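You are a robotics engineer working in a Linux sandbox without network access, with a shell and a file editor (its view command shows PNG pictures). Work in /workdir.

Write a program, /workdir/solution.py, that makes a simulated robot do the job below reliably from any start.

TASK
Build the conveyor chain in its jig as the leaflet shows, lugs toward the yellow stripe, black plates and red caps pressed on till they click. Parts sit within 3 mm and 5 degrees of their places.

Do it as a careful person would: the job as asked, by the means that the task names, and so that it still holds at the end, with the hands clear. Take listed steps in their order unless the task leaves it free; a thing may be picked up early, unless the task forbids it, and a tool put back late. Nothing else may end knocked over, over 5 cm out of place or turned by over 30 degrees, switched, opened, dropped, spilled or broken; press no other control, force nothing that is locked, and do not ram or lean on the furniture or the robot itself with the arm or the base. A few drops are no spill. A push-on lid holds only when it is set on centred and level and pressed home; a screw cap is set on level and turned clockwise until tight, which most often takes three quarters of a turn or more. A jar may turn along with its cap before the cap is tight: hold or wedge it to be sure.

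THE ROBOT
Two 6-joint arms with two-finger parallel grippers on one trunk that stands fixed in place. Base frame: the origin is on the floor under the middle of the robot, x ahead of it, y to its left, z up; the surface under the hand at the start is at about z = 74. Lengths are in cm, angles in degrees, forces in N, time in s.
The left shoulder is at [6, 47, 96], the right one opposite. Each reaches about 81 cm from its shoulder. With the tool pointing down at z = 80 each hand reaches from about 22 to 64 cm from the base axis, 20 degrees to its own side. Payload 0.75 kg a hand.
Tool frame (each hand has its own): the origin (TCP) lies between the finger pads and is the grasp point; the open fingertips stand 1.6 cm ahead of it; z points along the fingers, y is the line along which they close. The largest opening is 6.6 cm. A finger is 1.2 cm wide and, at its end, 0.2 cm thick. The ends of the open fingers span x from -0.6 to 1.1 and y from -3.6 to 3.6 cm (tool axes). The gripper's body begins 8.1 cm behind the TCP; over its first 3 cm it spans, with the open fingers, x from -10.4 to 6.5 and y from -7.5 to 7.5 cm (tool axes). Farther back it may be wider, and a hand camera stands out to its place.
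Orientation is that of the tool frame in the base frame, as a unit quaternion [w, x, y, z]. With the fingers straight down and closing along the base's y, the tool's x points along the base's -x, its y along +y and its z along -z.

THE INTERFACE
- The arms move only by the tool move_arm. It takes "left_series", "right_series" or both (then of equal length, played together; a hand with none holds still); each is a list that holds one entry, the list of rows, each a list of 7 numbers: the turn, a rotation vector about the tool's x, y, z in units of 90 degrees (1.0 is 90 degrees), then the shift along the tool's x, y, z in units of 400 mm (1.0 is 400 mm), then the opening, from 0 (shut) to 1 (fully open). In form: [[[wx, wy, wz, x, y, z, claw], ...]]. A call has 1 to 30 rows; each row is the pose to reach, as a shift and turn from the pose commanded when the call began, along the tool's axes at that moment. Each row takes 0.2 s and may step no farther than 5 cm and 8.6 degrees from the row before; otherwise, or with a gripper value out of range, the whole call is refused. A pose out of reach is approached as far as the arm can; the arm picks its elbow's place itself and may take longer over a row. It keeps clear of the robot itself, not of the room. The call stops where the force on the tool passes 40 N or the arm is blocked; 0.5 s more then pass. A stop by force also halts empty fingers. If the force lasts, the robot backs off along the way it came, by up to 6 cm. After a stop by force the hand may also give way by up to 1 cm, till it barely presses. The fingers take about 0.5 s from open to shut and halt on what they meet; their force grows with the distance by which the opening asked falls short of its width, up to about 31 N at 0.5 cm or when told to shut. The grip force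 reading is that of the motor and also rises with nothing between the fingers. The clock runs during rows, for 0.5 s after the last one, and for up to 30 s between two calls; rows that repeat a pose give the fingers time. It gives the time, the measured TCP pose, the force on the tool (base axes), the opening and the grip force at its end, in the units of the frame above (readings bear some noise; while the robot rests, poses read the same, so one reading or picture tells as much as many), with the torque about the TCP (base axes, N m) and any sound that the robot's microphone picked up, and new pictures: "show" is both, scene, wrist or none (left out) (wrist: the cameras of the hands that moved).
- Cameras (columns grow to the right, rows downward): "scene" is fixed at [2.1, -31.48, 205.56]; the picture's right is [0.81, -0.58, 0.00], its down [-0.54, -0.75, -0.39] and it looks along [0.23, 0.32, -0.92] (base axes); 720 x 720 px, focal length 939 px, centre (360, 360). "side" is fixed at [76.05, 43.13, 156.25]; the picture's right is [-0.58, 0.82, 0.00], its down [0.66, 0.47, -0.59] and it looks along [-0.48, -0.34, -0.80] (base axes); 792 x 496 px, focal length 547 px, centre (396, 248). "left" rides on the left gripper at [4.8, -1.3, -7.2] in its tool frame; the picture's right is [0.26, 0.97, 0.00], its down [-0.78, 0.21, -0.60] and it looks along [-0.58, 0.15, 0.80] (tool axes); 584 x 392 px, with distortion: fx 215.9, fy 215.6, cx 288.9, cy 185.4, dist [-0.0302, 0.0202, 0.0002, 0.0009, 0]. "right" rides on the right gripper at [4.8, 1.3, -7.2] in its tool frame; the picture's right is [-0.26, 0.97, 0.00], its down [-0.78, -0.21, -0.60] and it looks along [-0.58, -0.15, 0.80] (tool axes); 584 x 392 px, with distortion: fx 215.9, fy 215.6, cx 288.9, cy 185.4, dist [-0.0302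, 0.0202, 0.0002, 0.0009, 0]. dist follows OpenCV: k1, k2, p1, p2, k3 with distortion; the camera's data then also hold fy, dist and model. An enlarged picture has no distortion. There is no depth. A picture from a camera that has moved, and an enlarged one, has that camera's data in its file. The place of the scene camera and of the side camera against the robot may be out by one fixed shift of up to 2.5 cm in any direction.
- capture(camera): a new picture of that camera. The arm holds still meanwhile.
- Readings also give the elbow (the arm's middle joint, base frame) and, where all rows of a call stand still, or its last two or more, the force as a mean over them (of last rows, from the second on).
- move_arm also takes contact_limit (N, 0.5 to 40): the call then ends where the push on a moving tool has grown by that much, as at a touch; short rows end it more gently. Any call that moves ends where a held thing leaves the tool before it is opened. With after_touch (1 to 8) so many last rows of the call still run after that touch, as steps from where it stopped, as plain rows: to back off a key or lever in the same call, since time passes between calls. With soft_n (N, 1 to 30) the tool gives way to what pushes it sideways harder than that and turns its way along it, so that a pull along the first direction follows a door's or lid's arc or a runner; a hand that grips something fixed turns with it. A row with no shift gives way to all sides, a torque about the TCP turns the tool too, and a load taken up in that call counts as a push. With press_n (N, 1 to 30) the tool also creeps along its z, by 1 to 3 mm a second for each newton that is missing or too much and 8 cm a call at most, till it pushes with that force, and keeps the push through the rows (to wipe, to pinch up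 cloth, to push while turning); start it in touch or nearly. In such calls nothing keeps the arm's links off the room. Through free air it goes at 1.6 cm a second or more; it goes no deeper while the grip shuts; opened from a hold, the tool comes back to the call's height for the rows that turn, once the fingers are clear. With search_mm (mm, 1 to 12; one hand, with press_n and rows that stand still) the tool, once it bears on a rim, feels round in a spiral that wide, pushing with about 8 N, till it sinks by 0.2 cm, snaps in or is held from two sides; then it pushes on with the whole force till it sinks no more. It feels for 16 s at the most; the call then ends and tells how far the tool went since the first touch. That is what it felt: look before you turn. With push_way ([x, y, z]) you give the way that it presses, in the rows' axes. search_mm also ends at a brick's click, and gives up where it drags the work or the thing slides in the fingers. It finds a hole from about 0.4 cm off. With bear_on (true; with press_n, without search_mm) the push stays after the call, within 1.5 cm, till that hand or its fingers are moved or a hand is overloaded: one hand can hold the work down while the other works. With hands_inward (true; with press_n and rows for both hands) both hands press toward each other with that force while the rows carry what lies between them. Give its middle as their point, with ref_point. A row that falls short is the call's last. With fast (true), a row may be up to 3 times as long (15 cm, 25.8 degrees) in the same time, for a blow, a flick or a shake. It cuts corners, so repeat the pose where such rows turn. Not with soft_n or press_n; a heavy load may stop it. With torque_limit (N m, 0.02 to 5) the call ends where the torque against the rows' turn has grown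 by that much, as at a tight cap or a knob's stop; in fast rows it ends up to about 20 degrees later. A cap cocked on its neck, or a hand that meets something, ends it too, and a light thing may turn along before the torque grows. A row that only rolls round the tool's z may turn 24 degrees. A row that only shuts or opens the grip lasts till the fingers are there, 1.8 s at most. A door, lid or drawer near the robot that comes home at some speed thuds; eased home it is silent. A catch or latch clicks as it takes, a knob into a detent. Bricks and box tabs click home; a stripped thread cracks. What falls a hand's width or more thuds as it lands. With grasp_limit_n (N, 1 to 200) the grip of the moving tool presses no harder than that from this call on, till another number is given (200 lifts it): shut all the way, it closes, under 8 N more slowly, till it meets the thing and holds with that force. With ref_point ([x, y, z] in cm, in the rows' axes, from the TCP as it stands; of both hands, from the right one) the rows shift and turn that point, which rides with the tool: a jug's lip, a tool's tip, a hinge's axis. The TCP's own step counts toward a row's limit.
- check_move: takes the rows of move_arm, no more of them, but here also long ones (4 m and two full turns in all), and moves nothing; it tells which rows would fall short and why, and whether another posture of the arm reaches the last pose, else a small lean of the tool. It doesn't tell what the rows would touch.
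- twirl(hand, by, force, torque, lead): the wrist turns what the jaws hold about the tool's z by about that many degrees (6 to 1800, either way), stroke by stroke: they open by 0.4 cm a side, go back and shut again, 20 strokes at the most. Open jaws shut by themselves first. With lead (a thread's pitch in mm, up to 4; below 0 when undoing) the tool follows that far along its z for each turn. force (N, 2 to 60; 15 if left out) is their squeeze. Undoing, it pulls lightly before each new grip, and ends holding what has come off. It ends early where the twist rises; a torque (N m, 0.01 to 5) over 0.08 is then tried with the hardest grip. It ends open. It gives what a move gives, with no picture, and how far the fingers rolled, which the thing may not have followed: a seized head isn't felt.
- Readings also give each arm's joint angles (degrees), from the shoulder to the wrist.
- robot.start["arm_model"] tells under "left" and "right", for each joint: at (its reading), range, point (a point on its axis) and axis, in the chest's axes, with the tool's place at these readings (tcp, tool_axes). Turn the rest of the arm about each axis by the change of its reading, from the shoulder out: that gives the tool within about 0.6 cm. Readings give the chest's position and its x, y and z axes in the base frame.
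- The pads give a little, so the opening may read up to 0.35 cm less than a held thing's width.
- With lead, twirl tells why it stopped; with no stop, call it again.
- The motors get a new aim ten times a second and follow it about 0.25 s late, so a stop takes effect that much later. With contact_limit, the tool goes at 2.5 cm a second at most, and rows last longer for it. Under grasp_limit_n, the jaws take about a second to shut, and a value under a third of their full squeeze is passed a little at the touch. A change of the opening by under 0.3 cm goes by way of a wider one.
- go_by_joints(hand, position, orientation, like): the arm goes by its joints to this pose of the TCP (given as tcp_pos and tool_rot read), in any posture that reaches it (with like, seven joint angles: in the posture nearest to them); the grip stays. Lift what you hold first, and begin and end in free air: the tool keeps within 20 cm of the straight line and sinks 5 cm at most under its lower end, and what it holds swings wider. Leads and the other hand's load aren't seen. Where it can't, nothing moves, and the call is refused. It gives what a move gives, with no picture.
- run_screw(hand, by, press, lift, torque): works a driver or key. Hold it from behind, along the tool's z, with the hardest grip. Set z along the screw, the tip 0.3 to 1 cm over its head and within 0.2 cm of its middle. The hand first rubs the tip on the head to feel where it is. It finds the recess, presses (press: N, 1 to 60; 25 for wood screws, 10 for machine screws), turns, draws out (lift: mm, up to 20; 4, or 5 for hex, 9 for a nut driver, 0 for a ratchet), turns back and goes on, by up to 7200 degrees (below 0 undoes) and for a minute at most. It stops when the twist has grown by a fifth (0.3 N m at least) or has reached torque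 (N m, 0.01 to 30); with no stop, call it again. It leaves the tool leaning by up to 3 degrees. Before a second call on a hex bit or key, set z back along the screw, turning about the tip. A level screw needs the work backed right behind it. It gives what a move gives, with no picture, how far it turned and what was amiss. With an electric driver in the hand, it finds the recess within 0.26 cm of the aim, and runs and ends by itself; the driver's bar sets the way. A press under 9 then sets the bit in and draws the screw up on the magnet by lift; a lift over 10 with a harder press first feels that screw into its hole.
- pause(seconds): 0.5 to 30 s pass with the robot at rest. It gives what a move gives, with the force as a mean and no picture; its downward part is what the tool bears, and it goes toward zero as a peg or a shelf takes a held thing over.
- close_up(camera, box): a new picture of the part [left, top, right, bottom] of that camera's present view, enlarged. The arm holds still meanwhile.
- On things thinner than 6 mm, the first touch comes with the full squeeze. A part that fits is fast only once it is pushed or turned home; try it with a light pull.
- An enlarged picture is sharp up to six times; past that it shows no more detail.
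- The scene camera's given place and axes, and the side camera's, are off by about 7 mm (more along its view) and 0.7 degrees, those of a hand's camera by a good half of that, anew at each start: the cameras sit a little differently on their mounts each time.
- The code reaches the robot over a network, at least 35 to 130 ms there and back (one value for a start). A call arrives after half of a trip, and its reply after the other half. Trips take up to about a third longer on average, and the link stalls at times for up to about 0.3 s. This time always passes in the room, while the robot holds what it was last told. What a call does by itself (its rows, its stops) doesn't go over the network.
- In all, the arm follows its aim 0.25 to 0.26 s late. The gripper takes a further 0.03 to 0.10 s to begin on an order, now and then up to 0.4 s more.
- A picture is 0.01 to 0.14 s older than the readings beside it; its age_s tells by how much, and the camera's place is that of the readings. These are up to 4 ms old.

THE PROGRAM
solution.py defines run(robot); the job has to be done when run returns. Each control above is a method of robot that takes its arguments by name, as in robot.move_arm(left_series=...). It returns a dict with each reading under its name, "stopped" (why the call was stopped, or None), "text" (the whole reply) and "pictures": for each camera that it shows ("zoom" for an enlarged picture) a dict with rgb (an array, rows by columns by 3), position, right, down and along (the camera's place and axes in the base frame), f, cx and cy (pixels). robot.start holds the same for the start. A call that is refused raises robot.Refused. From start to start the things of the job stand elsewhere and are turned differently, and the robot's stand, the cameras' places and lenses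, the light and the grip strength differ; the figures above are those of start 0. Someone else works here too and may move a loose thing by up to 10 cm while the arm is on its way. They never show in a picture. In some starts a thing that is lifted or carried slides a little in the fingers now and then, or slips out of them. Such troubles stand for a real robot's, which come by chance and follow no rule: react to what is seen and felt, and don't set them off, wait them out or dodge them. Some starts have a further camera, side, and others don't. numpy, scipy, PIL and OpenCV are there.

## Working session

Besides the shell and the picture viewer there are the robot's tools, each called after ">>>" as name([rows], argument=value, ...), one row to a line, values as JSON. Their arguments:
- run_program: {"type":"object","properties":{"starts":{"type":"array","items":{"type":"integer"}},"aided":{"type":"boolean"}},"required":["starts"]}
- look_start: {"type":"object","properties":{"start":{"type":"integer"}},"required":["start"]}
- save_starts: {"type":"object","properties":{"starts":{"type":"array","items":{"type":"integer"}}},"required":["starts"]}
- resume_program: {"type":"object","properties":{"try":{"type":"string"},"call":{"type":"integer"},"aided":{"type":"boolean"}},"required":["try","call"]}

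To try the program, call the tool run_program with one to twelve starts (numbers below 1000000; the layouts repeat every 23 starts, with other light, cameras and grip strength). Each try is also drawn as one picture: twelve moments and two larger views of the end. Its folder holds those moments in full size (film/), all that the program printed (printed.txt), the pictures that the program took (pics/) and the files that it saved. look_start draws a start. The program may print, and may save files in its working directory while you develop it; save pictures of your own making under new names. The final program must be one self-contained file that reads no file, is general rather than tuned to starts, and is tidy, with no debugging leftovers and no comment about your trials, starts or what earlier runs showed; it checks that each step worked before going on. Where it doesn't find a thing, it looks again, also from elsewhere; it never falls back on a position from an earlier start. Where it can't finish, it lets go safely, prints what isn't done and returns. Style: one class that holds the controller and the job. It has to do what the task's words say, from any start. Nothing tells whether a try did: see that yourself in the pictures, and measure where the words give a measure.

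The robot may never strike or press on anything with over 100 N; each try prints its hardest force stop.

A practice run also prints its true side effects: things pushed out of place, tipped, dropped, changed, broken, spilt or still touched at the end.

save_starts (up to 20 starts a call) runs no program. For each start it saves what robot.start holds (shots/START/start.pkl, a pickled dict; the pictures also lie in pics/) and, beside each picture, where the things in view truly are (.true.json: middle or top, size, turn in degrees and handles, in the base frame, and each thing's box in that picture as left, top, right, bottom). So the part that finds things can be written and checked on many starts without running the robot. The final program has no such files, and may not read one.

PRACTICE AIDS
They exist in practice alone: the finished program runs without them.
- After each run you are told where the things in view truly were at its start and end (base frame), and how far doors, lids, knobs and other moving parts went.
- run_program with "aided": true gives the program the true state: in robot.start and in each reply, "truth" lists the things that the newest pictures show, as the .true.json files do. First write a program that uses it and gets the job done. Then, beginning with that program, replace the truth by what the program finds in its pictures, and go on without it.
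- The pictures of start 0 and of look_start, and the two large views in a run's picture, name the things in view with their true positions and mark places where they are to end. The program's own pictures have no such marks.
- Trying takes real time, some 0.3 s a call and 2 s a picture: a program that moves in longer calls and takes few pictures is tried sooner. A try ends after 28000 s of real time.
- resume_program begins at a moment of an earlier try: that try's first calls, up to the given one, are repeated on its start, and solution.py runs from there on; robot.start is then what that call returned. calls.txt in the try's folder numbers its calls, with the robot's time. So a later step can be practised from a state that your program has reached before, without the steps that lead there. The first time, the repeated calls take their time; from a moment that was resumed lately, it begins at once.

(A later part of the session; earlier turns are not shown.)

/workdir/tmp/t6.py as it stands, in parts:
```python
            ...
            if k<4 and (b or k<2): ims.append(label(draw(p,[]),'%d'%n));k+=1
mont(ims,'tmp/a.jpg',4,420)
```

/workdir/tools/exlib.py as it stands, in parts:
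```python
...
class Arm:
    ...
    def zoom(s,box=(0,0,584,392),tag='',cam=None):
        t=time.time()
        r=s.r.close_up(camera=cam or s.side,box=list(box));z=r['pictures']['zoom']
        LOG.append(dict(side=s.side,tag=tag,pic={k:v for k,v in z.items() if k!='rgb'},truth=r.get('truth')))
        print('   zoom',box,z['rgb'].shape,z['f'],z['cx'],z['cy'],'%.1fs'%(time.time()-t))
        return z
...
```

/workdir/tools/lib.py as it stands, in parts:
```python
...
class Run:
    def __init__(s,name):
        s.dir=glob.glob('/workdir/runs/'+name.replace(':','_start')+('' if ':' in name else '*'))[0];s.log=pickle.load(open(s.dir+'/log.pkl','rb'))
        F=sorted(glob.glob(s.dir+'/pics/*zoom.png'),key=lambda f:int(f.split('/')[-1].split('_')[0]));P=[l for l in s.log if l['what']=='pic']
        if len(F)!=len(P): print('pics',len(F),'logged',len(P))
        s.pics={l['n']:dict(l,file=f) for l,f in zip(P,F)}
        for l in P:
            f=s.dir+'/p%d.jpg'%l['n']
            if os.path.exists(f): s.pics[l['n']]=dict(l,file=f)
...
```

>>> run_program(starts=[20,21,22,255,257,260,262,264,266,269,270,271])

```text
start 20: the program ran to its end; ended at 1153 s after 811 calls; force stops 0; side effects: none; picture: runs/040_start20/film.png
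truly, at the start (base frame, cm): pin link middle [33.8, 9.1, 76.1], turned -128.0 degrees; lug plate middle [55.8, -10.1, 75.0], turned 43.0 degrees; pin link middle [56.1, 23.8, 76.1], turned 169.0 degrees; lug plate middle [53.7, -23.4, 75.4], turned 158.0 degrees; bush link middle [31.2, 45.2, 75.2], turned -58.0 degrees; bush link middle [36.5, 24.8, 75.2], turned -124.0 degrees; bush link middle [39.7, 34.3, 75.2], turned -71.0 degrees; white chain roller middle [42.4, -37.7, 74.8], turned -142.0 degrees; white chain roller middle [55.9, 0.5, 74.8], turned -16.0 degrees; white chain roller middle [35.2, -29.3, 74.8], turned -105.0 degrees; white chain roller middle [57.3, 12.7, 74.8], turned -47.0 degrees; white chain roller middle [34.5, 1.7, 74.8], turned -119.0 degrees; white chain roller middle [40.4, 8.9, 74.8], turned 76.0 degrees; red pin cap middle [30.9, -14.5, 74.6], turned -1.0 degrees; red pin cap middle [61.9, -27.2, 74.6], turned 107.0 degrees; red pin cap middle [39.7, -4.0, 74.6], turned -22.0 degrees
truly, at the end (base frame, cm): pin link middle [47.2, -0.4, 77.7], turned 90.0 degrees; lug plate middle [47.7, -0.4, 79.4], turned -90.0 degrees; pin link middle [47.2, 9.8, 77.7], turned -90.0 degrees; lug plate middle [47.7, 9.7, 79.4], turned -90.0 degrees; bush link middle [47.2, 14.8, 77.2], turned 90.0 degrees; bush link middle [47.2, 4.7, 77.2], turned 90.0 degrees; bush link middle [47.2, -5.5, 77.2], turned 90.0 degrees; white chain roller middle [47.2, -3.0, 77.2], turned 9.0 degrees; white chain roller middle [47.2, -8.0, 77.2], turned 17.0 degrees; white chain roller middle [47.2, 2.1, 77.2], turned 7.0 degrees; white chain roller middle [47.1, 7.2, 77.2], turned -55.0 degrees; white chain roller middle [47.2, 12.3, 77.2], turned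 -87.0 degrees; white chain roller middle [47.2, 17.3, 77.2], turned 69.0 degrees; red pin cap middle [47.2, 7.2, 79.5], turned 70.0 degrees; red pin cap middle [47.2, -2.9, 79.5], turned 131.0 degrees; red pin cap middle [47.2, 12.3, 79.5], turned -30.0 degrees
Recovering: the roller was not made out in the fingers.

start 21: the program ran to its end; ended at 1021 s after 761 calls; force stops 0; side effects: none; picture: runs/040_start21/film.png
truly, at the start (base frame, cm): pin link middle [49.2, -4.8, 76.1], turned -165.0 degrees; lug plate middle [39.3, -18.0, 76.4], turned -91.0 degrees; pin link middle [24.1, 14.2, 76.1], turned -74.0 degrees; lug plate middle [52.2, -18.0, 75.3], turned -123.0 degrees; bush link middle [28.5, 50.4, 75.2], turned -80.0 degrees; bush link middle [31.6, 33.5, 75.2], turned -106.0 degrees; bush link middle [25.1, 39.1, 75.2], turned -91.0 degrees; white chain roller middle [24.1, 25.0, 74.8], turned -130.0 degrees; white chain roller middle [31.3, -27.3, 74.8], turned 160.0 degrees; white chain roller middle [30.4, -5.2, 74.8], turned -54.0 degrees; white chain roller middle [50.6, 15.7, 74.8], turned 176.0 degrees; white chain roller middle [28.6, -17.7, 74.8], turned -93.0 degrees; white chain roller middle [49.0, -32.8, 74.8], turned -140.0 degrees; red pin cap middle [45.0, -26.2, 74.6], turned -134.0 degrees; red pin cap middle [31.9, -22.2, 74.6], turned -89.0 degrees; red pin cap middle [32.7, -0.3, 74.6], turned -122.0 degrees
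truly, at the end (base frame, cm): pin link middle [42.2, 4.6, 77.7], turned 90.0 degrees; lug plate middle [42.7, 14.7, 79.4], turned -90.0 degrees; pin link middle [42.2, 14.7, 77.7], turned 90.0 degrees; lug plate middle [42.7, 4.6, 79.4], turned -89.0 degrees; bush link middle [42.2, 19.8, 77.2], turned -90.0 degrees; bush link middle [42.2, 9.6, 77.2], turned 90.0 degrees; bush link middle [42.2, -0.5, 77.2], turned 90.0 degrees; white chain roller middle [42.2, 22.4, 77.2], turned 120.0 degrees; white chain roller middle [42.2, 2.0, 77.2], turned -50.0 degrees; white chain roller middle [42.1, 12.2, 77.2], turned -65.0 degrees; white chain roller middle [42.2, 17.3, 77.2], turned -114.0 degrees; white chain roller middle [42.1, 7.1, 77.2], turned 180.0 degrees; white chain roller middle [42.2, -3.0, 77.2], turned -171.0 degrees; red pin cap middle [42.2, 2.0, 79.5], turned 175.0 degrees; red pin cap middle [42.2, 12.2, 79.5], turned 122.0 degrees; red pin cap middle [42.2, 7.1, 79.5], turned -1.0 degrees

start 22: the program ran to its end; ended at 1294 s after 793 calls; force stops 0; side effects: none; picture: runs/040_start22/film.png
truly, at the start (base frame, cm): pin link middle [45.1, 45.4, 76.1], turned -132.0 degrees; lug plate middle [38.7, -26.7, 75.0], turned -75.0 degrees; pin link middle [34.5, -8.9, 76.1], turned -172.0 degrees; lug plate middle [54.7, -24.4, 76.4], turned -93.0 degrees; bush link middle [35.4, 45.7, 75.2], turned -86.0 degrees; bush link middle [36.5, 24.2, 75.2], turned -66.0 degrees; bush link middle [29.3, 33.8, 75.2], turned -75.0 degrees; white chain roller middle [58.6, 7.1, 74.8], turned 79.0 degrees; white chain roller middle [53.8, -10.7, 74.8], turned -141.0 degrees; white chain roller middle [55.7, -1.2, 74.8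], turned -67.0 degrees; white chain roller middle [32.1, -27.4, 74.8], turned 80.0 degrees; white chain roller middle [35.5, 12.9, 74.8], turned 17.0 degrees; white chain roller middle [50.3, -33.6, 74.8], turned 12.0 degrees; red pin cap middle [62.7, -19.5, 74.6], turned 109.0 degrees; red pin cap middle [30.6, 13.5, 74.6], turned -45.0 degrees; red pin cap middle [56.3, -15.4, 74.6], turned -115.0 degrees
truly, at the end (base frame, cm): pin link middle [47.2, 9.7, 77.7], turned 90.0 degrees; lug plate middle [47.7, 9.7, 79.4], turned -90.0 degrees; pin link middle [47.2, -0.4, 77.7], turned -90.0 degrees; lug plate middle [47.7, -0.4, 79.4], turned -90.0 degrees; bush link middle [47.2, 14.8, 77.2], turned 90.0 degrees; bush link middle [47.2, -5.5, 77.2], turned 91.0 degrees; bush link middle [47.2, 4.6, 77.2], turned 90.0 degrees; white chain roller middle [47.2, -8.0, 77.2], turned -68.0 degrees; white chain roller middle [47.2, 7.1, 77.2], turned -91.0 degrees; white chain roller middle [47.2, 12.3, 77.2], turned -15.0 degrees; white chain roller middle [47.1, 2.1, 77.2], turned -69.0 degrees; white chain roller middle [47.2, 17.4, 77.2], turned -95.0 degrees; white chain roller middle [47.2, -3.0, 77.2], turned 140.0 degrees; red pin cap middle [47.2, 2.1, 79.5], turned 116.0 degrees; red pin cap middle [47.2, 12.3, 79.5], turned 82.0 degrees; red pin cap middle [47.2, 7.2, 79.5], turned -146.0 degrees
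Recovering: the roller was lost from sight.

start 255: the program ran to its end; ended at 973 s after 731 calls; force stops 0; side effects: none; picture: runs/040_start255/film.png
truly, at the start (base frame, cm): pin link middle [54.3, 5.6, 76.1], turned -150.0 degrees; lug plate middle [46.2, -18.5, 75.4], turned 32.0 degrees; pin link middle [34.6, 13.9, 76.1], turned -75.0 degrees; lug plate middle [30.4, -9.3, 75.0], turned 2.0 degrees; bush link middle [36.1, 49.2, 75.2], turned -91.0 degrees; bush link middle [35.4, 39.5, 75.2], turned -122.0 degrees; bush link middle [28.2, 46.8, 75.2], turned -67.0 degrees; white chain roller middle [35.8, 1.1, 74.8], turned 161.0 degrees; white chain roller middle [26.1, 13.8, 74.8], turned -144.0 degrees; white chain roller middle [32.9, -25.6, 74.8], turned 37.0 degrees; white chain roller middle [23.8, 26.1, 74.8], turned -81.0 degrees; white chain roller middle [26.1, 19.4, 74.8], turned 144.0 degrees; white chain roller middle [62.0, -23.4, 74.8], turned 86.0 degrees; red pin cap middle [40.5, -30.3, 74.6], turned 157.0 degrees; red pin cap middle [26.0, -0.3, 74.6], turned -45.0 degrees; red pin cap middle [50.4, 0.1, 74.6], turned -152.0 degrees
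truly, at the end (base frame, cm): pin link middle [42.2, 4.6, 77.7], turned -90.0 degrees; lug plate middle [42.7, 4.6, 79.4], turned -90.0 degrees; pin link middle [42.2, 14.7, 77.7], turned 90.0 degrees; lug plate middle [42.7, 14.8, 79.4], turned -90.0 degrees; bush link middle [42.2, 19.8, 77.2], turned -90.0 degrees; bush link middle [42.2, -0.5, 77.2], turned 90.0 degrees; bush link middle [42.2, 9.7, 77.2], turned 90.0 degrees; white chain roller middle [42.2, 7.1, 77.2], turned 149.0 degrees; white chain roller middle [42.2, 12.2, 77.2], turned -15.0 degrees; white chain roller middle [42.2, 2.1, 77.2], turned -135.0 degrees; white chain roller middle [42.2, 22.4, 77.2], turned -31.0 degrees; white chain roller middle [42.2, 17.3, 77.2], turned -105.0 degrees; white chain roller middle [42.2, -3.0, 77.2], turned 117.0 degrees; red pin cap middle [42.2, 2.0, 79.5], turned -14.0 degrees; red pin cap middle [42.2, 17.3, 79.5], turned -9.0 degrees; red pin cap middle [42.2, 12.2, 79.5], turned -80.0 degrees

start 257: the program ran to its end; ended at 1178 s after 810 calls; force stops 0; side effects: none; picture: runs/040_start257/film.png
truly, at the start (base frame, cm): pin link middle [39.0, 10.6, 76.1], turned -120.0 degrees; lug plate middle [35.0, -16.3, 75.2], turned -56.0 degrees; pin link middle [56.1, -11.1, 76.1], turned -176.0 degrees; lug plate middle [46.3, -22.0, 76.4], turned -84.0 degrees; bush link middle [39.3, 42.4, 75.2], turned -91.0 degrees; bush link middle [38.5, 25.0, 75.2], turned -82.0 degrees; bush link middle [33.3, 34.8, 75.2], turned -94.0 degrees; white chain roller middle [40.8, -3.2, 74.8], turned 152.0 degrees; white chain roller middle [45.3, -34.3, 74.8], turned 155.0 degrees; white chain roller middle [31.4, -1.7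, 74.8], turned -20.0 degrees; white chain roller middle [36.0, -35.6, 74.8], turned -163.0 degrees; white chain roller middle [33.2, 19.7, 74.8], turned 39.0 degrees; white chain roller middle [61.6, -30.9, 74.8], turned 36.0 degrees; red pin cap middle [40.4, -35.7, 74.6], turned -17.0 degrees; red pin cap middle [26.4, -27.3, 74.6], turned 45.0 degrees; red pin cap middle [39.6, 2.4, 74.6], turned -39.0 degrees
truly, at the end (base frame, cm): pin link middle [47.2, 9.7, 77.7], turned -90.0 degrees; lug plate middle [47.7, 9.7, 79.4], turned -90.0 degrees; pin link middle [47.2, -0.4, 77.7], turned 90.0 degrees; lug plate middle [47.7, -0.4, 79.4], turned -90.0 degrees; bush link middle [47.2, 14.8, 77.2], turned 90.0 degrees; bush link middle [47.2, -5.5, 77.2], turned 90.0 degrees; bush link middle [47.2, 4.6, 77.2], turned 90.0 degrees; white chain roller middle [47.1, 7.2, 77.2], turned 163.0 degrees; white chain roller middle [47.2, 2.1, 77.2], turned 99.0 degrees; white chain roller middle [47.2, 12.3, 77.2], turned 11.0 degrees; white chain roller middle [47.2, -3.0, 77.2], turned 90.0 degrees; white chain roller middle [47.2, 17.4, 77.2], turned -110.0 degrees; white chain roller middle [47.2, -8.0, 77.2], turned 75.0 degrees; red pin cap middle [47.2, -3.0, 79.5], turned 138.0 degrees; red pin cap middle [47.2, 2.1, 79.5], turned 173.0 degrees; red pin cap middle [47.2, 12.3, 79.5], turned 29.0 degrees

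start 260: the program ran to its end; ended at 1151 s after 825 calls; force stops 0; side effects: none; picture: runs/040_start260/film.png
truly, at the start (base frame, cm): pin link middle [30.3, 14.5, 76.1], turned 58.0 degrees; lug plate middle [41.7, -23.2, 76.4], turned -86.0 degrees; pin link middle [55.1, 2.2, 76.1], turned 111.0 degrees; lug plate middle [48.4, -13.0, 75.0], turned -21.0 degrees; bush link middle [31.7, 50.4, 75.2], turned -116.0 degrees; bush link middle [33.4, 40.7, 75.2], turned -102.0 degrees; bush link middle [24.5, 28.0, 75.2], turned -73.0 degrees; white chain roller middle [26.3, -8.8, 74.8], turned -173.0 degrees; white chain roller middle [34.0, 0.3, 74.8], turned 39.0 degrees; white chain roller middle [55.1, 10.1, 74.8], turned -110.0 degrees; white chain roller middle [51.2, 25.8, 74.8], turned -23.0 degrees; white chain roller middle [36.0, -5.1, 74.8], turned -76.0 degrees; white chain roller middle [28.5, -3.2, 74.8], turned 64.0 degrees; red pin cap middle [24.1, -32.8, 74.6], turned -17.0 degrees; red pin cap middle [49.1, 6.7, 74.6], turned 84.0 degrees; red pin cap middle [49.5, 0.4, 74.6], turned 36.0 degrees
truly, at the end (base frame, cm): pin link middle [42.2, 14.8, 77.7], turned -90.0 degrees; lug plate middle [42.7, 14.8, 79.4], turned -90.0 degrees; pin link middle [42.2, 4.6, 77.7], turned 90.0 degrees; lug plate middle [42.7, 4.6, 79.4], turned -90.0 degrees; bush link middle [42.2, 19.8, 77.2], turned -90.0 degrees; bush link middle [42.2, 9.7, 77.2], turned 90.0 degrees; bush link middle [42.2, -0.5, 77.2], turned 90.0 degrees; white chain roller middle [42.2, -3.0, 77.2], turned 77.0 degrees; white chain roller middle [42.2, 17.3, 77.2], turned -11.0 degrees; white chain roller middle [42.2, 7.2, 77.2],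 turned -59.0 degrees; white chain roller middle [42.2, 22.4, 77.2], turned 107.0 degrees; white chain roller middle [42.2, 2.0, 77.2], turned -46.0 degrees; white chain roller middle [42.1, 12.2, 77.2], turned 74.0 degrees; red pin cap middle [42.2, 2.1, 79.5], turned 173.0 degrees; red pin cap middle [42.2, 17.3, 79.5], turned 115.0 degrees; red pin cap middle [42.2, 12.2, 79.5], turned 108.0 degrees

start 262: the program ran to its end; ended at 1250 s after 841 calls; force stops 0; side effects: none; picture: runs/040_start262/film.png
truly, at the start (base frame, cm): pin link middle [21.0, 23.7, 76.1], turned 110.0 degrees; lug plate middle [37.2, -19.3, 76.4], turned -90.0 degrees; pin link middle [48.0, 27.8, 76.1], turned -128.0 degrees; lug plate middle [47.5, -2.8, 75.0], turned -14.0 degrees; bush link middle [27.7, 45.9, 75.2], turned -131.0 degrees; bush link middle [27.5, 24.2, 75.2], turned -71.0 degrees; bush link middle [20.5, 38.0, 75.2], turned -72.0 degrees; white chain roller middle [26.3, 3.7, 74.8], turned -109.0 degrees; white chain roller middle [46.2, 6.4, 74.8], turned 8.0 degrees; white chain roller middle [26.6, -33.4, 74.8], turned 9.0 degrees; white chain roller middle [48.8, 16.5, 74.8], turned 18.0 degrees; white chain roller middle [27.2, 10.9, 74.8], turned -121.0 degrees; white chain roller middle [36.1, -32.3, 74.8], turned 179.0 degrees; red pin cap middle [21.9, -19.8, 74.6], turned 177.0 degrees; red pin cap middle [44.7, -10.9, 74.6], turned -132.0 degrees; red pin cap middle [42.3, -28.7, 74.6], turned 1.0 degrees
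truly, at the end (base frame, cm): pin link middle [37.2, 4.6, 77.7], turned -90.0 degrees; lug plate middle [37.7, 4.6, 79.4], turned -90.0 degrees; pin link middle [37.2, 14.7, 77.7], turned -90.0 degrees; lug plate middle [37.7, 14.7, 79.4], turned -90.0 degrees; bush link middle [37.2, 19.8, 77.2], turned -90.0 degrees; bush link middle [37.2, 9.6, 77.2], turned 90.0 degrees; bush link middle [37.2, -0.5, 77.2], turned 90.0 degrees; white chain roller middle [37.1, 12.2, 77.2], turned 81.0 degrees; white chain roller middle [37.1, 7.1, 77.2], turned -1.0 degrees; white chain roller middle [37.2, -3.0, 77.2], turned -120.0 degrees; white chain roller middle [37.2, 22.4, 77.2], turned 148.0 degrees; white chain roller middle [37.1, 17.3, 77.2], turned 150.0 degrees; white chain roller middle [37.2, 2.0, 77.2], turned 8.0 degrees; red pin cap middle [37.2, 2.0, 79.5], turned 64.0 degrees; red pin cap middle [37.2, 12.2, 79.4], turned 179.0 degrees; red pin cap middle [37.2, 7.1, 79.5], turned 126.0 degrees
Recovering: the black plate has slid in the fingers.
Recovering: the black plate slipped out of the fingers.

start 264: the program ran to its end; ended at 1174 s after 836 calls; force stops 0; side effects: none; picture: runs/040_start264/film.png
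truly, at the start (base frame, cm): pin link middle [53.4, 23.5, 76.1], turned 34.0 degrees; lug plate middle [51.7, -24.3, 76.4], turned -97.0 degrees; pin link middle [36.0, -18.2, 76.1], turned -37.0 degrees; lug plate middle [64.3, -25.9, 75.4], turned -27.0 degrees; bush link middle [31.6, 47.3, 75.2], turned -101.0 degrees; bush link middle [31.5, 23.3, 75.2], turned -104.0 degrees; bush link middle [24.1, 39.3, 75.2], turned -82.0 degrees; white chain roller middle [32.2, -25.9, 74.8], turned -145.0 degrees; white chain roller middle [51.2, -15.1, 74.8], turned -121.0 degrees; white chain roller middle [25.8, 2.6, 74.8], turned 166.0 degrees; white chain roller middle [31.8, -4.0, 74.8], turned 89.0 degrees; white chain roller middle [32.8, -33.4, 74.8], turned 12.0 degrees; white chain roller middle [27.2, 8.5, 74.8], turned -127.0 degrees; red pin cap middle [51.4, 1.5, 74.6], turned 24.0 degrees; red pin cap middle [56.8, -7.0, 74.6], turned 62.0 degrees; red pin cap middle [46.4, -38.5, 74.6], turned 0.0 degrees
truly, at the end (base frame, cm): pin link middle [42.2, 9.7, 77.7], turned 90.0 degrees; lug plate middle [42.7, 9.7, 79.4], turned -90.0 degrees; pin link middle [42.2, -0.4, 77.7], turned 90.0 degrees; lug plate middle [42.7, -0.5, 79.4], turned -90.0 degrees; bush link middle [42.2, 14.8, 77.2], turned 90.0 degrees; bush link middle [42.2, -5.5, 77.2], turned 91.0 degrees; bush link middle [42.2, 4.6, 77.2], turned 90.0 degrees; white chain roller middle [42.2, -3.0, 77.2], turned 82.0 degrees; white chain roller middle [42.2, 2.1, 77.2], turned -134.0 degrees; white chain roller middle [42.2, 12.3, 77.2], turned -124.0 degrees; white chain roller middle [42.2, 7.2, 77.2], turned 120.0 degrees; white chain roller middle [42.2, -8.0, 77.2], turned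 -180.0 degrees; white chain roller middle [42.2, 17.4, 77.2], turned 1.0 degrees; red pin cap middle [42.2, 12.3, 79.5], turned 113.0 degrees; red pin cap middle [42.2, 7.2, 79.5], turned 62.0 degrees; red pin cap middle [42.2, -3.0, 79.5], turned -91.0 degrees

start 266: the program ran to its end; ended at 1304 s after 872 calls; force stops 0; side effects: none; picture: runs/040_start266/film.png
truly, at the start (base frame, cm): pin link middle [59.9, 21.5, 76.1], turned -172.0 degrees; lug plate middle [48.1, -25.1, 76.4], turned -84.0 degrees; pin link middle [35.3, -15.3, 76.1], turned 103.0 degrees; lug plate middle [55.6, -24.4, 76.4], turned -87.0 degrees; bush link middle [36.4, 40.4, 75.2], turned -97.0 degrees; bush link middle [41.8, 22.4, 75.2], turned -130.0 degrees; bush link middle [31.5, 33.9, 75.2], turned -82.0 degrees; white chain roller middle [28.0, -6.1, 74.8], turned 149.0 degrees; white chain roller middle [58.2, -6.1, 74.8], turned -126.0 degrees; white chain roller middle [35.6, 2.2, 74.8], turned 107.0 degrees; white chain roller middle [64.0, -10.8, 74.8], turned 167.0 degrees; white chain roller middle [32.1, 11.1, 74.8], turned -104.0 degrees; white chain roller middle [53.9, 11.6, 74.8], turned 108.0 degrees; red pin cap middle [33.1, -24.9, 74.6], turned 89.0 degrees; red pin cap middle [53.6, -11.8, 74.6], turned -79.0 degrees; red pin cap middle [55.5, 5.5, 74.6], turned -98.0 degrees
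truly, at the end (base frame, cm): pin link middle [47.2, 9.7, 77.7], turned -90.0 degrees; lug plate middle [47.7, 9.7, 79.4], turned -90.0 degrees; pin link middle [47.2, -0.4, 77.7], turned -90.0 degrees; lug plate middle [47.7, -0.4, 79.4], turned -90.0 degrees; bush link middle [47.2, 14.8, 77.2], turned 90.0 degrees; bush link middle [47.2, -5.5, 77.2], turned 90.0 degrees; bush link middle [47.2, 4.7, 77.2], turned 90.0 degrees; white chain roller middle [47.2, 2.1, 77.2], turned -158.0 degrees; white chain roller middle [47.1, -3.0, 77.2], turned -135.0 degrees; white chain roller middle [47.2, 12.3, 77.2], turned 116.0 degrees; white chain roller middle [47.2, -8.0, 77.2], turned -124.0 degrees; white chain roller middle [47.2, 17.3, 77.2], turned 25.0 degrees; white chain roller middle [47.2, 7.2, 77.2], turned 84.0 degrees; red pin cap middle [47.2, 2.1, 79.5], turned -89.0 degrees; red pin cap middle [47.2, 7.2, 79.5], turned -111.0 degrees; red pin cap middle [47.2, 12.3, 79.5], turned -168.0 degrees

start 269: the program ran to its end; ended at 1195 s after 825 calls; force stops 0; side effects: none; picture: runs/040_start269/film.png
truly, at the start (base frame, cm): pin link middle [27.7, 5.6, 76.1], turned -32.0 degrees; lug plate middle [43.6, -18.5, 75.4], turned -5.0 degrees; pin link middle [50.8, 20.6, 76.1], turned 84.0 degrees; lug plate middle [54.7, -16.0, 76.4], turned -83.0 degrees; bush link middle [32.3, 52.1, 75.2], turned -82.0 degrees; bush link middle [24.9, 24.1, 75.2], turned -117.0 degrees; bush link middle [30.8, 36.4, 75.2], turned -88.0 degrees; white chain roller middle [34.7, 15.4, 74.8], turned 141.0 degrees; white chain roller middle [35.8, -17.7, 74.8], turned -29.0 degrees; white chain roller middle [48.6, 4.6, 74.8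], turned -91.0 degrees; white chain roller middle [31.9, 27.4, 74.8], turned 140.0 degrees; white chain roller middle [43.9, -31.1, 74.8], turned 70.0 degrees; white chain roller middle [33.9, -32.7, 74.8], turned 0.0 degrees; red pin cap middle [30.9, -7.3, 74.6], turned 140.0 degrees; red pin cap middle [30.7, -1.3, 74.6], turned -96.0 degrees; red pin cap middle [48.6, 13.4, 74.6], turned -10.0 degrees
truly, at the end (base frame, cm): pin link middle [42.2, 14.8, 77.7], turned 90.0 degrees; lug plate middle [42.7, 14.7, 79.4], turned -90.0 degrees; pin link middle [42.2, 4.6, 77.7], turned 90.0 degrees; lug plate middle [42.7, 4.6, 79.4], turned -90.0 degrees; bush link middle [42.2, 19.8, 77.2], turned -90.0 degrees; bush link middle [42.2, -0.5, 77.2], turned -90.0 degrees; bush link middle [42.2, 9.7, 77.2], turned 90.0 degrees; white chain roller middle [42.2, 17.3, 77.2], turned -68.0 degrees; white chain roller middle [42.2, 7.1, 77.2], turned 64.0 degrees; white chain roller middle [42.2, 12.2, 77.2], turned -61.0 degrees; white chain roller middle [42.2, 22.4, 77.2], turned -129.0 degrees; white chain roller middle [42.2, 2.0, 77.2], turned -159.0 degrees; white chain roller middle [42.2, -3.0, 77.2], turned -108.0 degrees; red pin cap middle [42.2, 7.1, 79.5], turned -168.0 degrees; red pin cap middle [42.2, 12.2, 79.5], turned -85.0 degrees; red pin cap middle [42.2, 17.3, 79.5], turned -99.0 degrees
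Recovering: stopped in row 10 (left hand): the held thing left the tool; the commanded pose is now the measured one.
Recovering: the fingers did not get down to the black plate.

start 270: the program ran to its end; ended at 1213 s after 823 calls; force stops 0; side effects: none; picture: runs/040_start270/film.png
truly, at the start (base frame, cm): pin link middle [58.2, 17.9, 76.1], turned 66.0 degrees; lug plate middle [42.2, -24.9, 75.4], turned -2.0 degrees; pin link middle [29.3, 11.1, 76.1], turned 92.0 degrees; lug plate middle [64.0, -33.6, 75.0], turned 51.0 degrees; bush link middle [36.1, 46.3, 75.2], turned -85.0 degrees; bush link middle [35.8, 19.5, 75.2], turned -63.0 degrees; bush link middle [32.6, 29.8, 75.2], turned -76.0 degrees; white chain roller middle [35.5, -12.6, 74.8], turned -177.0 degrees; white chain roller middle [46.5, -37.6, 74.8], turned 8.0 degrees; white chain roller middle [41.0, -38.0, 74.8], turned 165.0 degrees; white chain roller middle [58.1, -0.5, 74.8], turned 139.0 degrees; white chain roller middle [29.4, -21.0, 74.8], turned 110.0 degrees; white chain roller middle [63.2, -10.3, 74.8], turned 21.0 degrees; red pin cap middle [40.4, 1.9, 74.6], turned -38.0 degrees; red pin cap middle [37.2, 7.0, 74.6], turned -50.0 degrees; red pin cap middle [38.2, 10.7, 74.6], turned 91.0 degrees
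truly, at the end (base frame, cm): pin link middle [47.2, -0.4, 77.7], turned 90.0 degrees; lug plate middle [47.7, 9.7, 79.4], turned -90.0 degrees; pin link middle [47.2, 9.8, 77.7], turned -90.0 degrees; lug plate middle [47.7, -0.4, 79.4], turned -90.0 degrees; bush link middle [47.2, 14.8, 77.2], turned 90.0 degrees; bush link middle [47.2, -5.5, 77.2], turned -90.0 degrees; bush link middle [47.2, 4.7, 77.2], turned 90.0 degrees; white chain roller middle [47.2, 17.4, 77.2], turned 127.0 degrees; white chain roller middle [47.2, 2.1, 77.2], turned 130.0 degrees; white chain roller middle [47.2, 7.2, 77.2], turned 110.0 degrees; white chain roller middle [47.2, -8.1, 77.2], turned -175.0 degrees; white chain roller middle [47.2, -3.0, 77.2], turned 4.0 degrees; red pin cap middle [47.2, 2.1, 79.5], turned -34.0 degrees; red pin cap middle [47.2, 7.2, 79.5], turned -20.0 degrees; red pin cap middle [47.2, 12.3, 79.5], turned 96.0 degrees; red pin cap middle [47.2, -3.0, 79.5], turned 93.0 degrees

start 271: the program ran to its end; ended at 1204 s after 873 calls; force stops 0; side effects: none; picture: runs/040_start271/film.png
truly, at the start (base frame, cm): pin link middle [53.7, 16.8, 76.1], turned -67.0 degrees; lug plate middle [59.7, -21.2, 75.0], turned 82.0 degrees; pin link middle [54.5, 7.0, 76.1], turned 107.0 degrees; lug plate middle [36.3, -16.0, 75.2], turned -94.0 degrees; bush link middle [27.5, 50.1, 75.2], turned -115.0 degrees; bush link middle [25.7, 28.7, 75.2], turned -106.0 degrees; bush link middle [24.8, 39.9, 75.2], turned -59.0 degrees; white chain roller middle [28.5, 17.2, 74.8], turned 37.0 degrees; white chain roller middle [38.1, -29.1, 74.8], turned 134.0 degrees; white chain roller middle [28.0, -15.8, 74.8], turned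 5.0 degrees; white chain roller middle [52.7, 26.3, 74.8], turned 92.0 degrees; white chain roller middle [35.1, 22.0, 74.8], turned -13.0 degrees; white chain roller middle [34.6, 11.8, 74.8], turned -83.0 degrees; red pin cap middle [24.4, 6.3, 74.6], turned 83.0 degrees; red pin cap middle [52.8, -8.9, 74.6], turned -63.0 degrees; red pin cap middle [48.4, -8.1, 74.6], turned -48.0 degrees
truly, at the end (base frame, cm): pin link middle [42.2, 14.7, 77.7], turned -90.0 degrees; lug plate middle [42.7, 14.7, 79.4], turned -90.0 degrees; pin link middle [42.2, 4.6, 77.7], turned 90.0 degrees; lug plate middle [42.7, 4.6, 79.4], turned -90.0 degrees; bush link middle [42.2, 19.8, 77.2], turned -90.0 degrees; bush link middle [42.2, 9.6, 77.2], turned 90.0 degrees; bush link middle [42.2, -0.5, 77.2], turned 90.0 degrees; white chain roller middle [42.1, 12.2, 77.2], turned -95.0 degrees; white chain roller middle [42.2, -3.1, 77.2], turned 22.0 degrees; white chain roller middle [42.2, 2.0, 77.2], turned -95.0 degrees; white chain roller middle [42.2, 22.4, 77.2], turned -80.0 degrees; white chain roller middle [42.2, 17.3, 77.2], turned 175.0 degrees; white chain roller middle [42.1, 7.1, 77.2], turned -94.0 degrees; red pin cap middle [42.2, 17.3, 79.5], turned 137.0 degrees; red pin cap middle [42.2, 2.0, 79.5], turned -55.0 degrees; red pin cap middle [42.2, 7.1, 79.5], turned -100.0 degrees
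Recovering: the roller was lost from sight.
```

```bash
cd /workdir; ls runs/040_start20 runs/040_start20/film; ls runs/040_start20/pics | tail -4; python3 -c "
from PIL import Image; import glob
for f in sorted(glob.glob('runs/040_start20/film/*.png'))[-3:]+['runs/040_start20/film.png']: print(f, Image.open(f).size)"; cat runs/040_start*/printed.txt | sort | uniq -c
```

```text
runs/040_start20:
calls.txt
film
film.png
pics
printed.txt
solution.py

runs/040_start20/film:
00_0s.png
01_37s.png
02_73s.png
03_113s.png
04_166s.png
05_235s.png
06_389s.png
07_568s.png
08_742s.png
09_868s.png
10_1031s.png
11_1153s.png
862_zoom.json
862_zoom.png
867_zoom.json
867_zoom.png
runs/040_start20/film/09_868s.png (640, 400)
runs/040_start20/film/10_1031s.png (640, 400)
runs/040_start20/film/11_1153s.png (640, 400)
runs/040_start20/film.png (1280, 1000)
      1 Recovering: stopped in row 10 (left hand): the held thing left the tool; the commanded pose is now the measured one.
      1 Recovering: the black plate has slid in the fingers.
      1 Recovering: the black plate slipped out of the fingers.
      1 Recovering: the fingers did not get down to the black plate.
      2 Recovering: the roller was lost from sight.
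      1 Recovering: the roller was not made out in the fingers.
```

View /workdir/runs/040_start262/film.png

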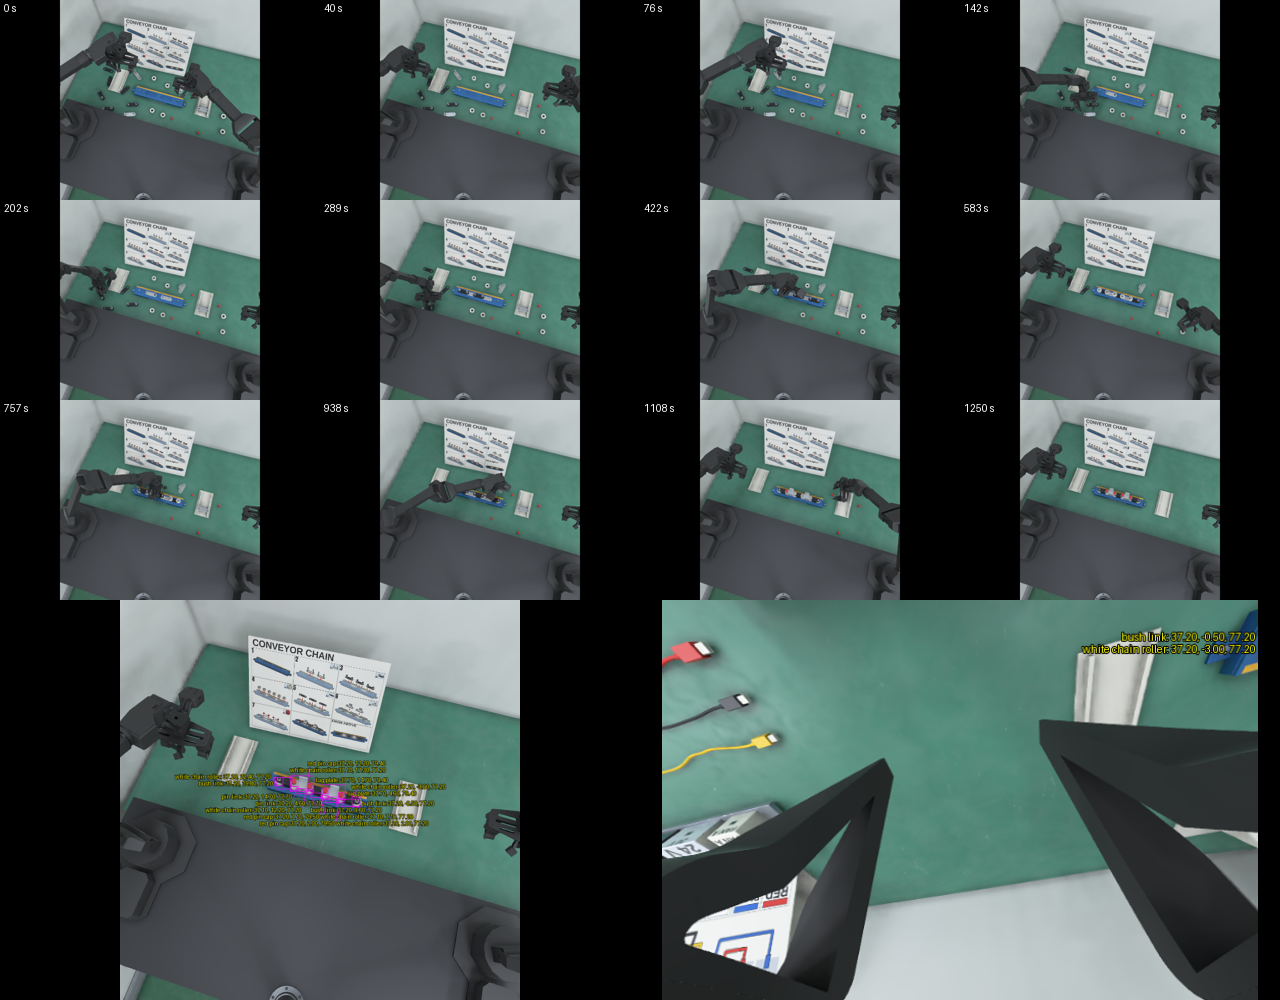

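```bash
cd /workdir; cat > tmp/end.py <<'E'
import glob,sys,cv2,numpy as np
tiles=[]
for d in sorted(glob.glob('runs/%s_start*'%sys.argv[1]),key=lambda d:int(d.split('start')[1])):
    im=cv2.imread(sorted(glob.glob(d+'/film/*.png'))[-1]).astype(int)
    m=((im[...,0]-im[...,2]>70)&(im[...,0]-im[...,1]>30)).astype(np.uint8)
    n,l,st,c=cv2.connectedComponentsWithStats(cv2.dilate(m,np.ones((9,9)))); k=1+st[1:,4].argmax(); x,y=c[k]
    a=cv2.resize(cv2.getRectSubPix(im.astype(np.uint8),(140,110),(x,y-4)),(330,260),interpolation=cv2.INTER_CUBIC)
    z=cv2.imread(sorted(glob.glob(d+'/pics/*zoom.png'),key=lambda f:int(f.split('/')[-1].split('_')[0]))[-1])
    s=min(300/z.shape[1],260/z.shape[0]); z=cv2.resize(z,None,fx=s,fy=s,interpolation=cv2.INTER_AREA)
    t=np.zeros((264,636,3),np.uint8); t[:260,:330]=a; t[:z.shape[0],330:330+z.shape[1]]=z
    cv2.putText(t,d.split('start')[1],(4,20),0,0.7,(0,255,255),2); tiles.append(t)
while len(tiles)%3: tiles.append(tiles[0]*0)
cv2.imwrite('tmp/a.jpg',np.vstack([np.hstack(tiles[i:i+3]) for i in range(0,len(tiles),3)]),[1,92])
E
python3 tmp/end.py 040
```

```text
(no output)
```

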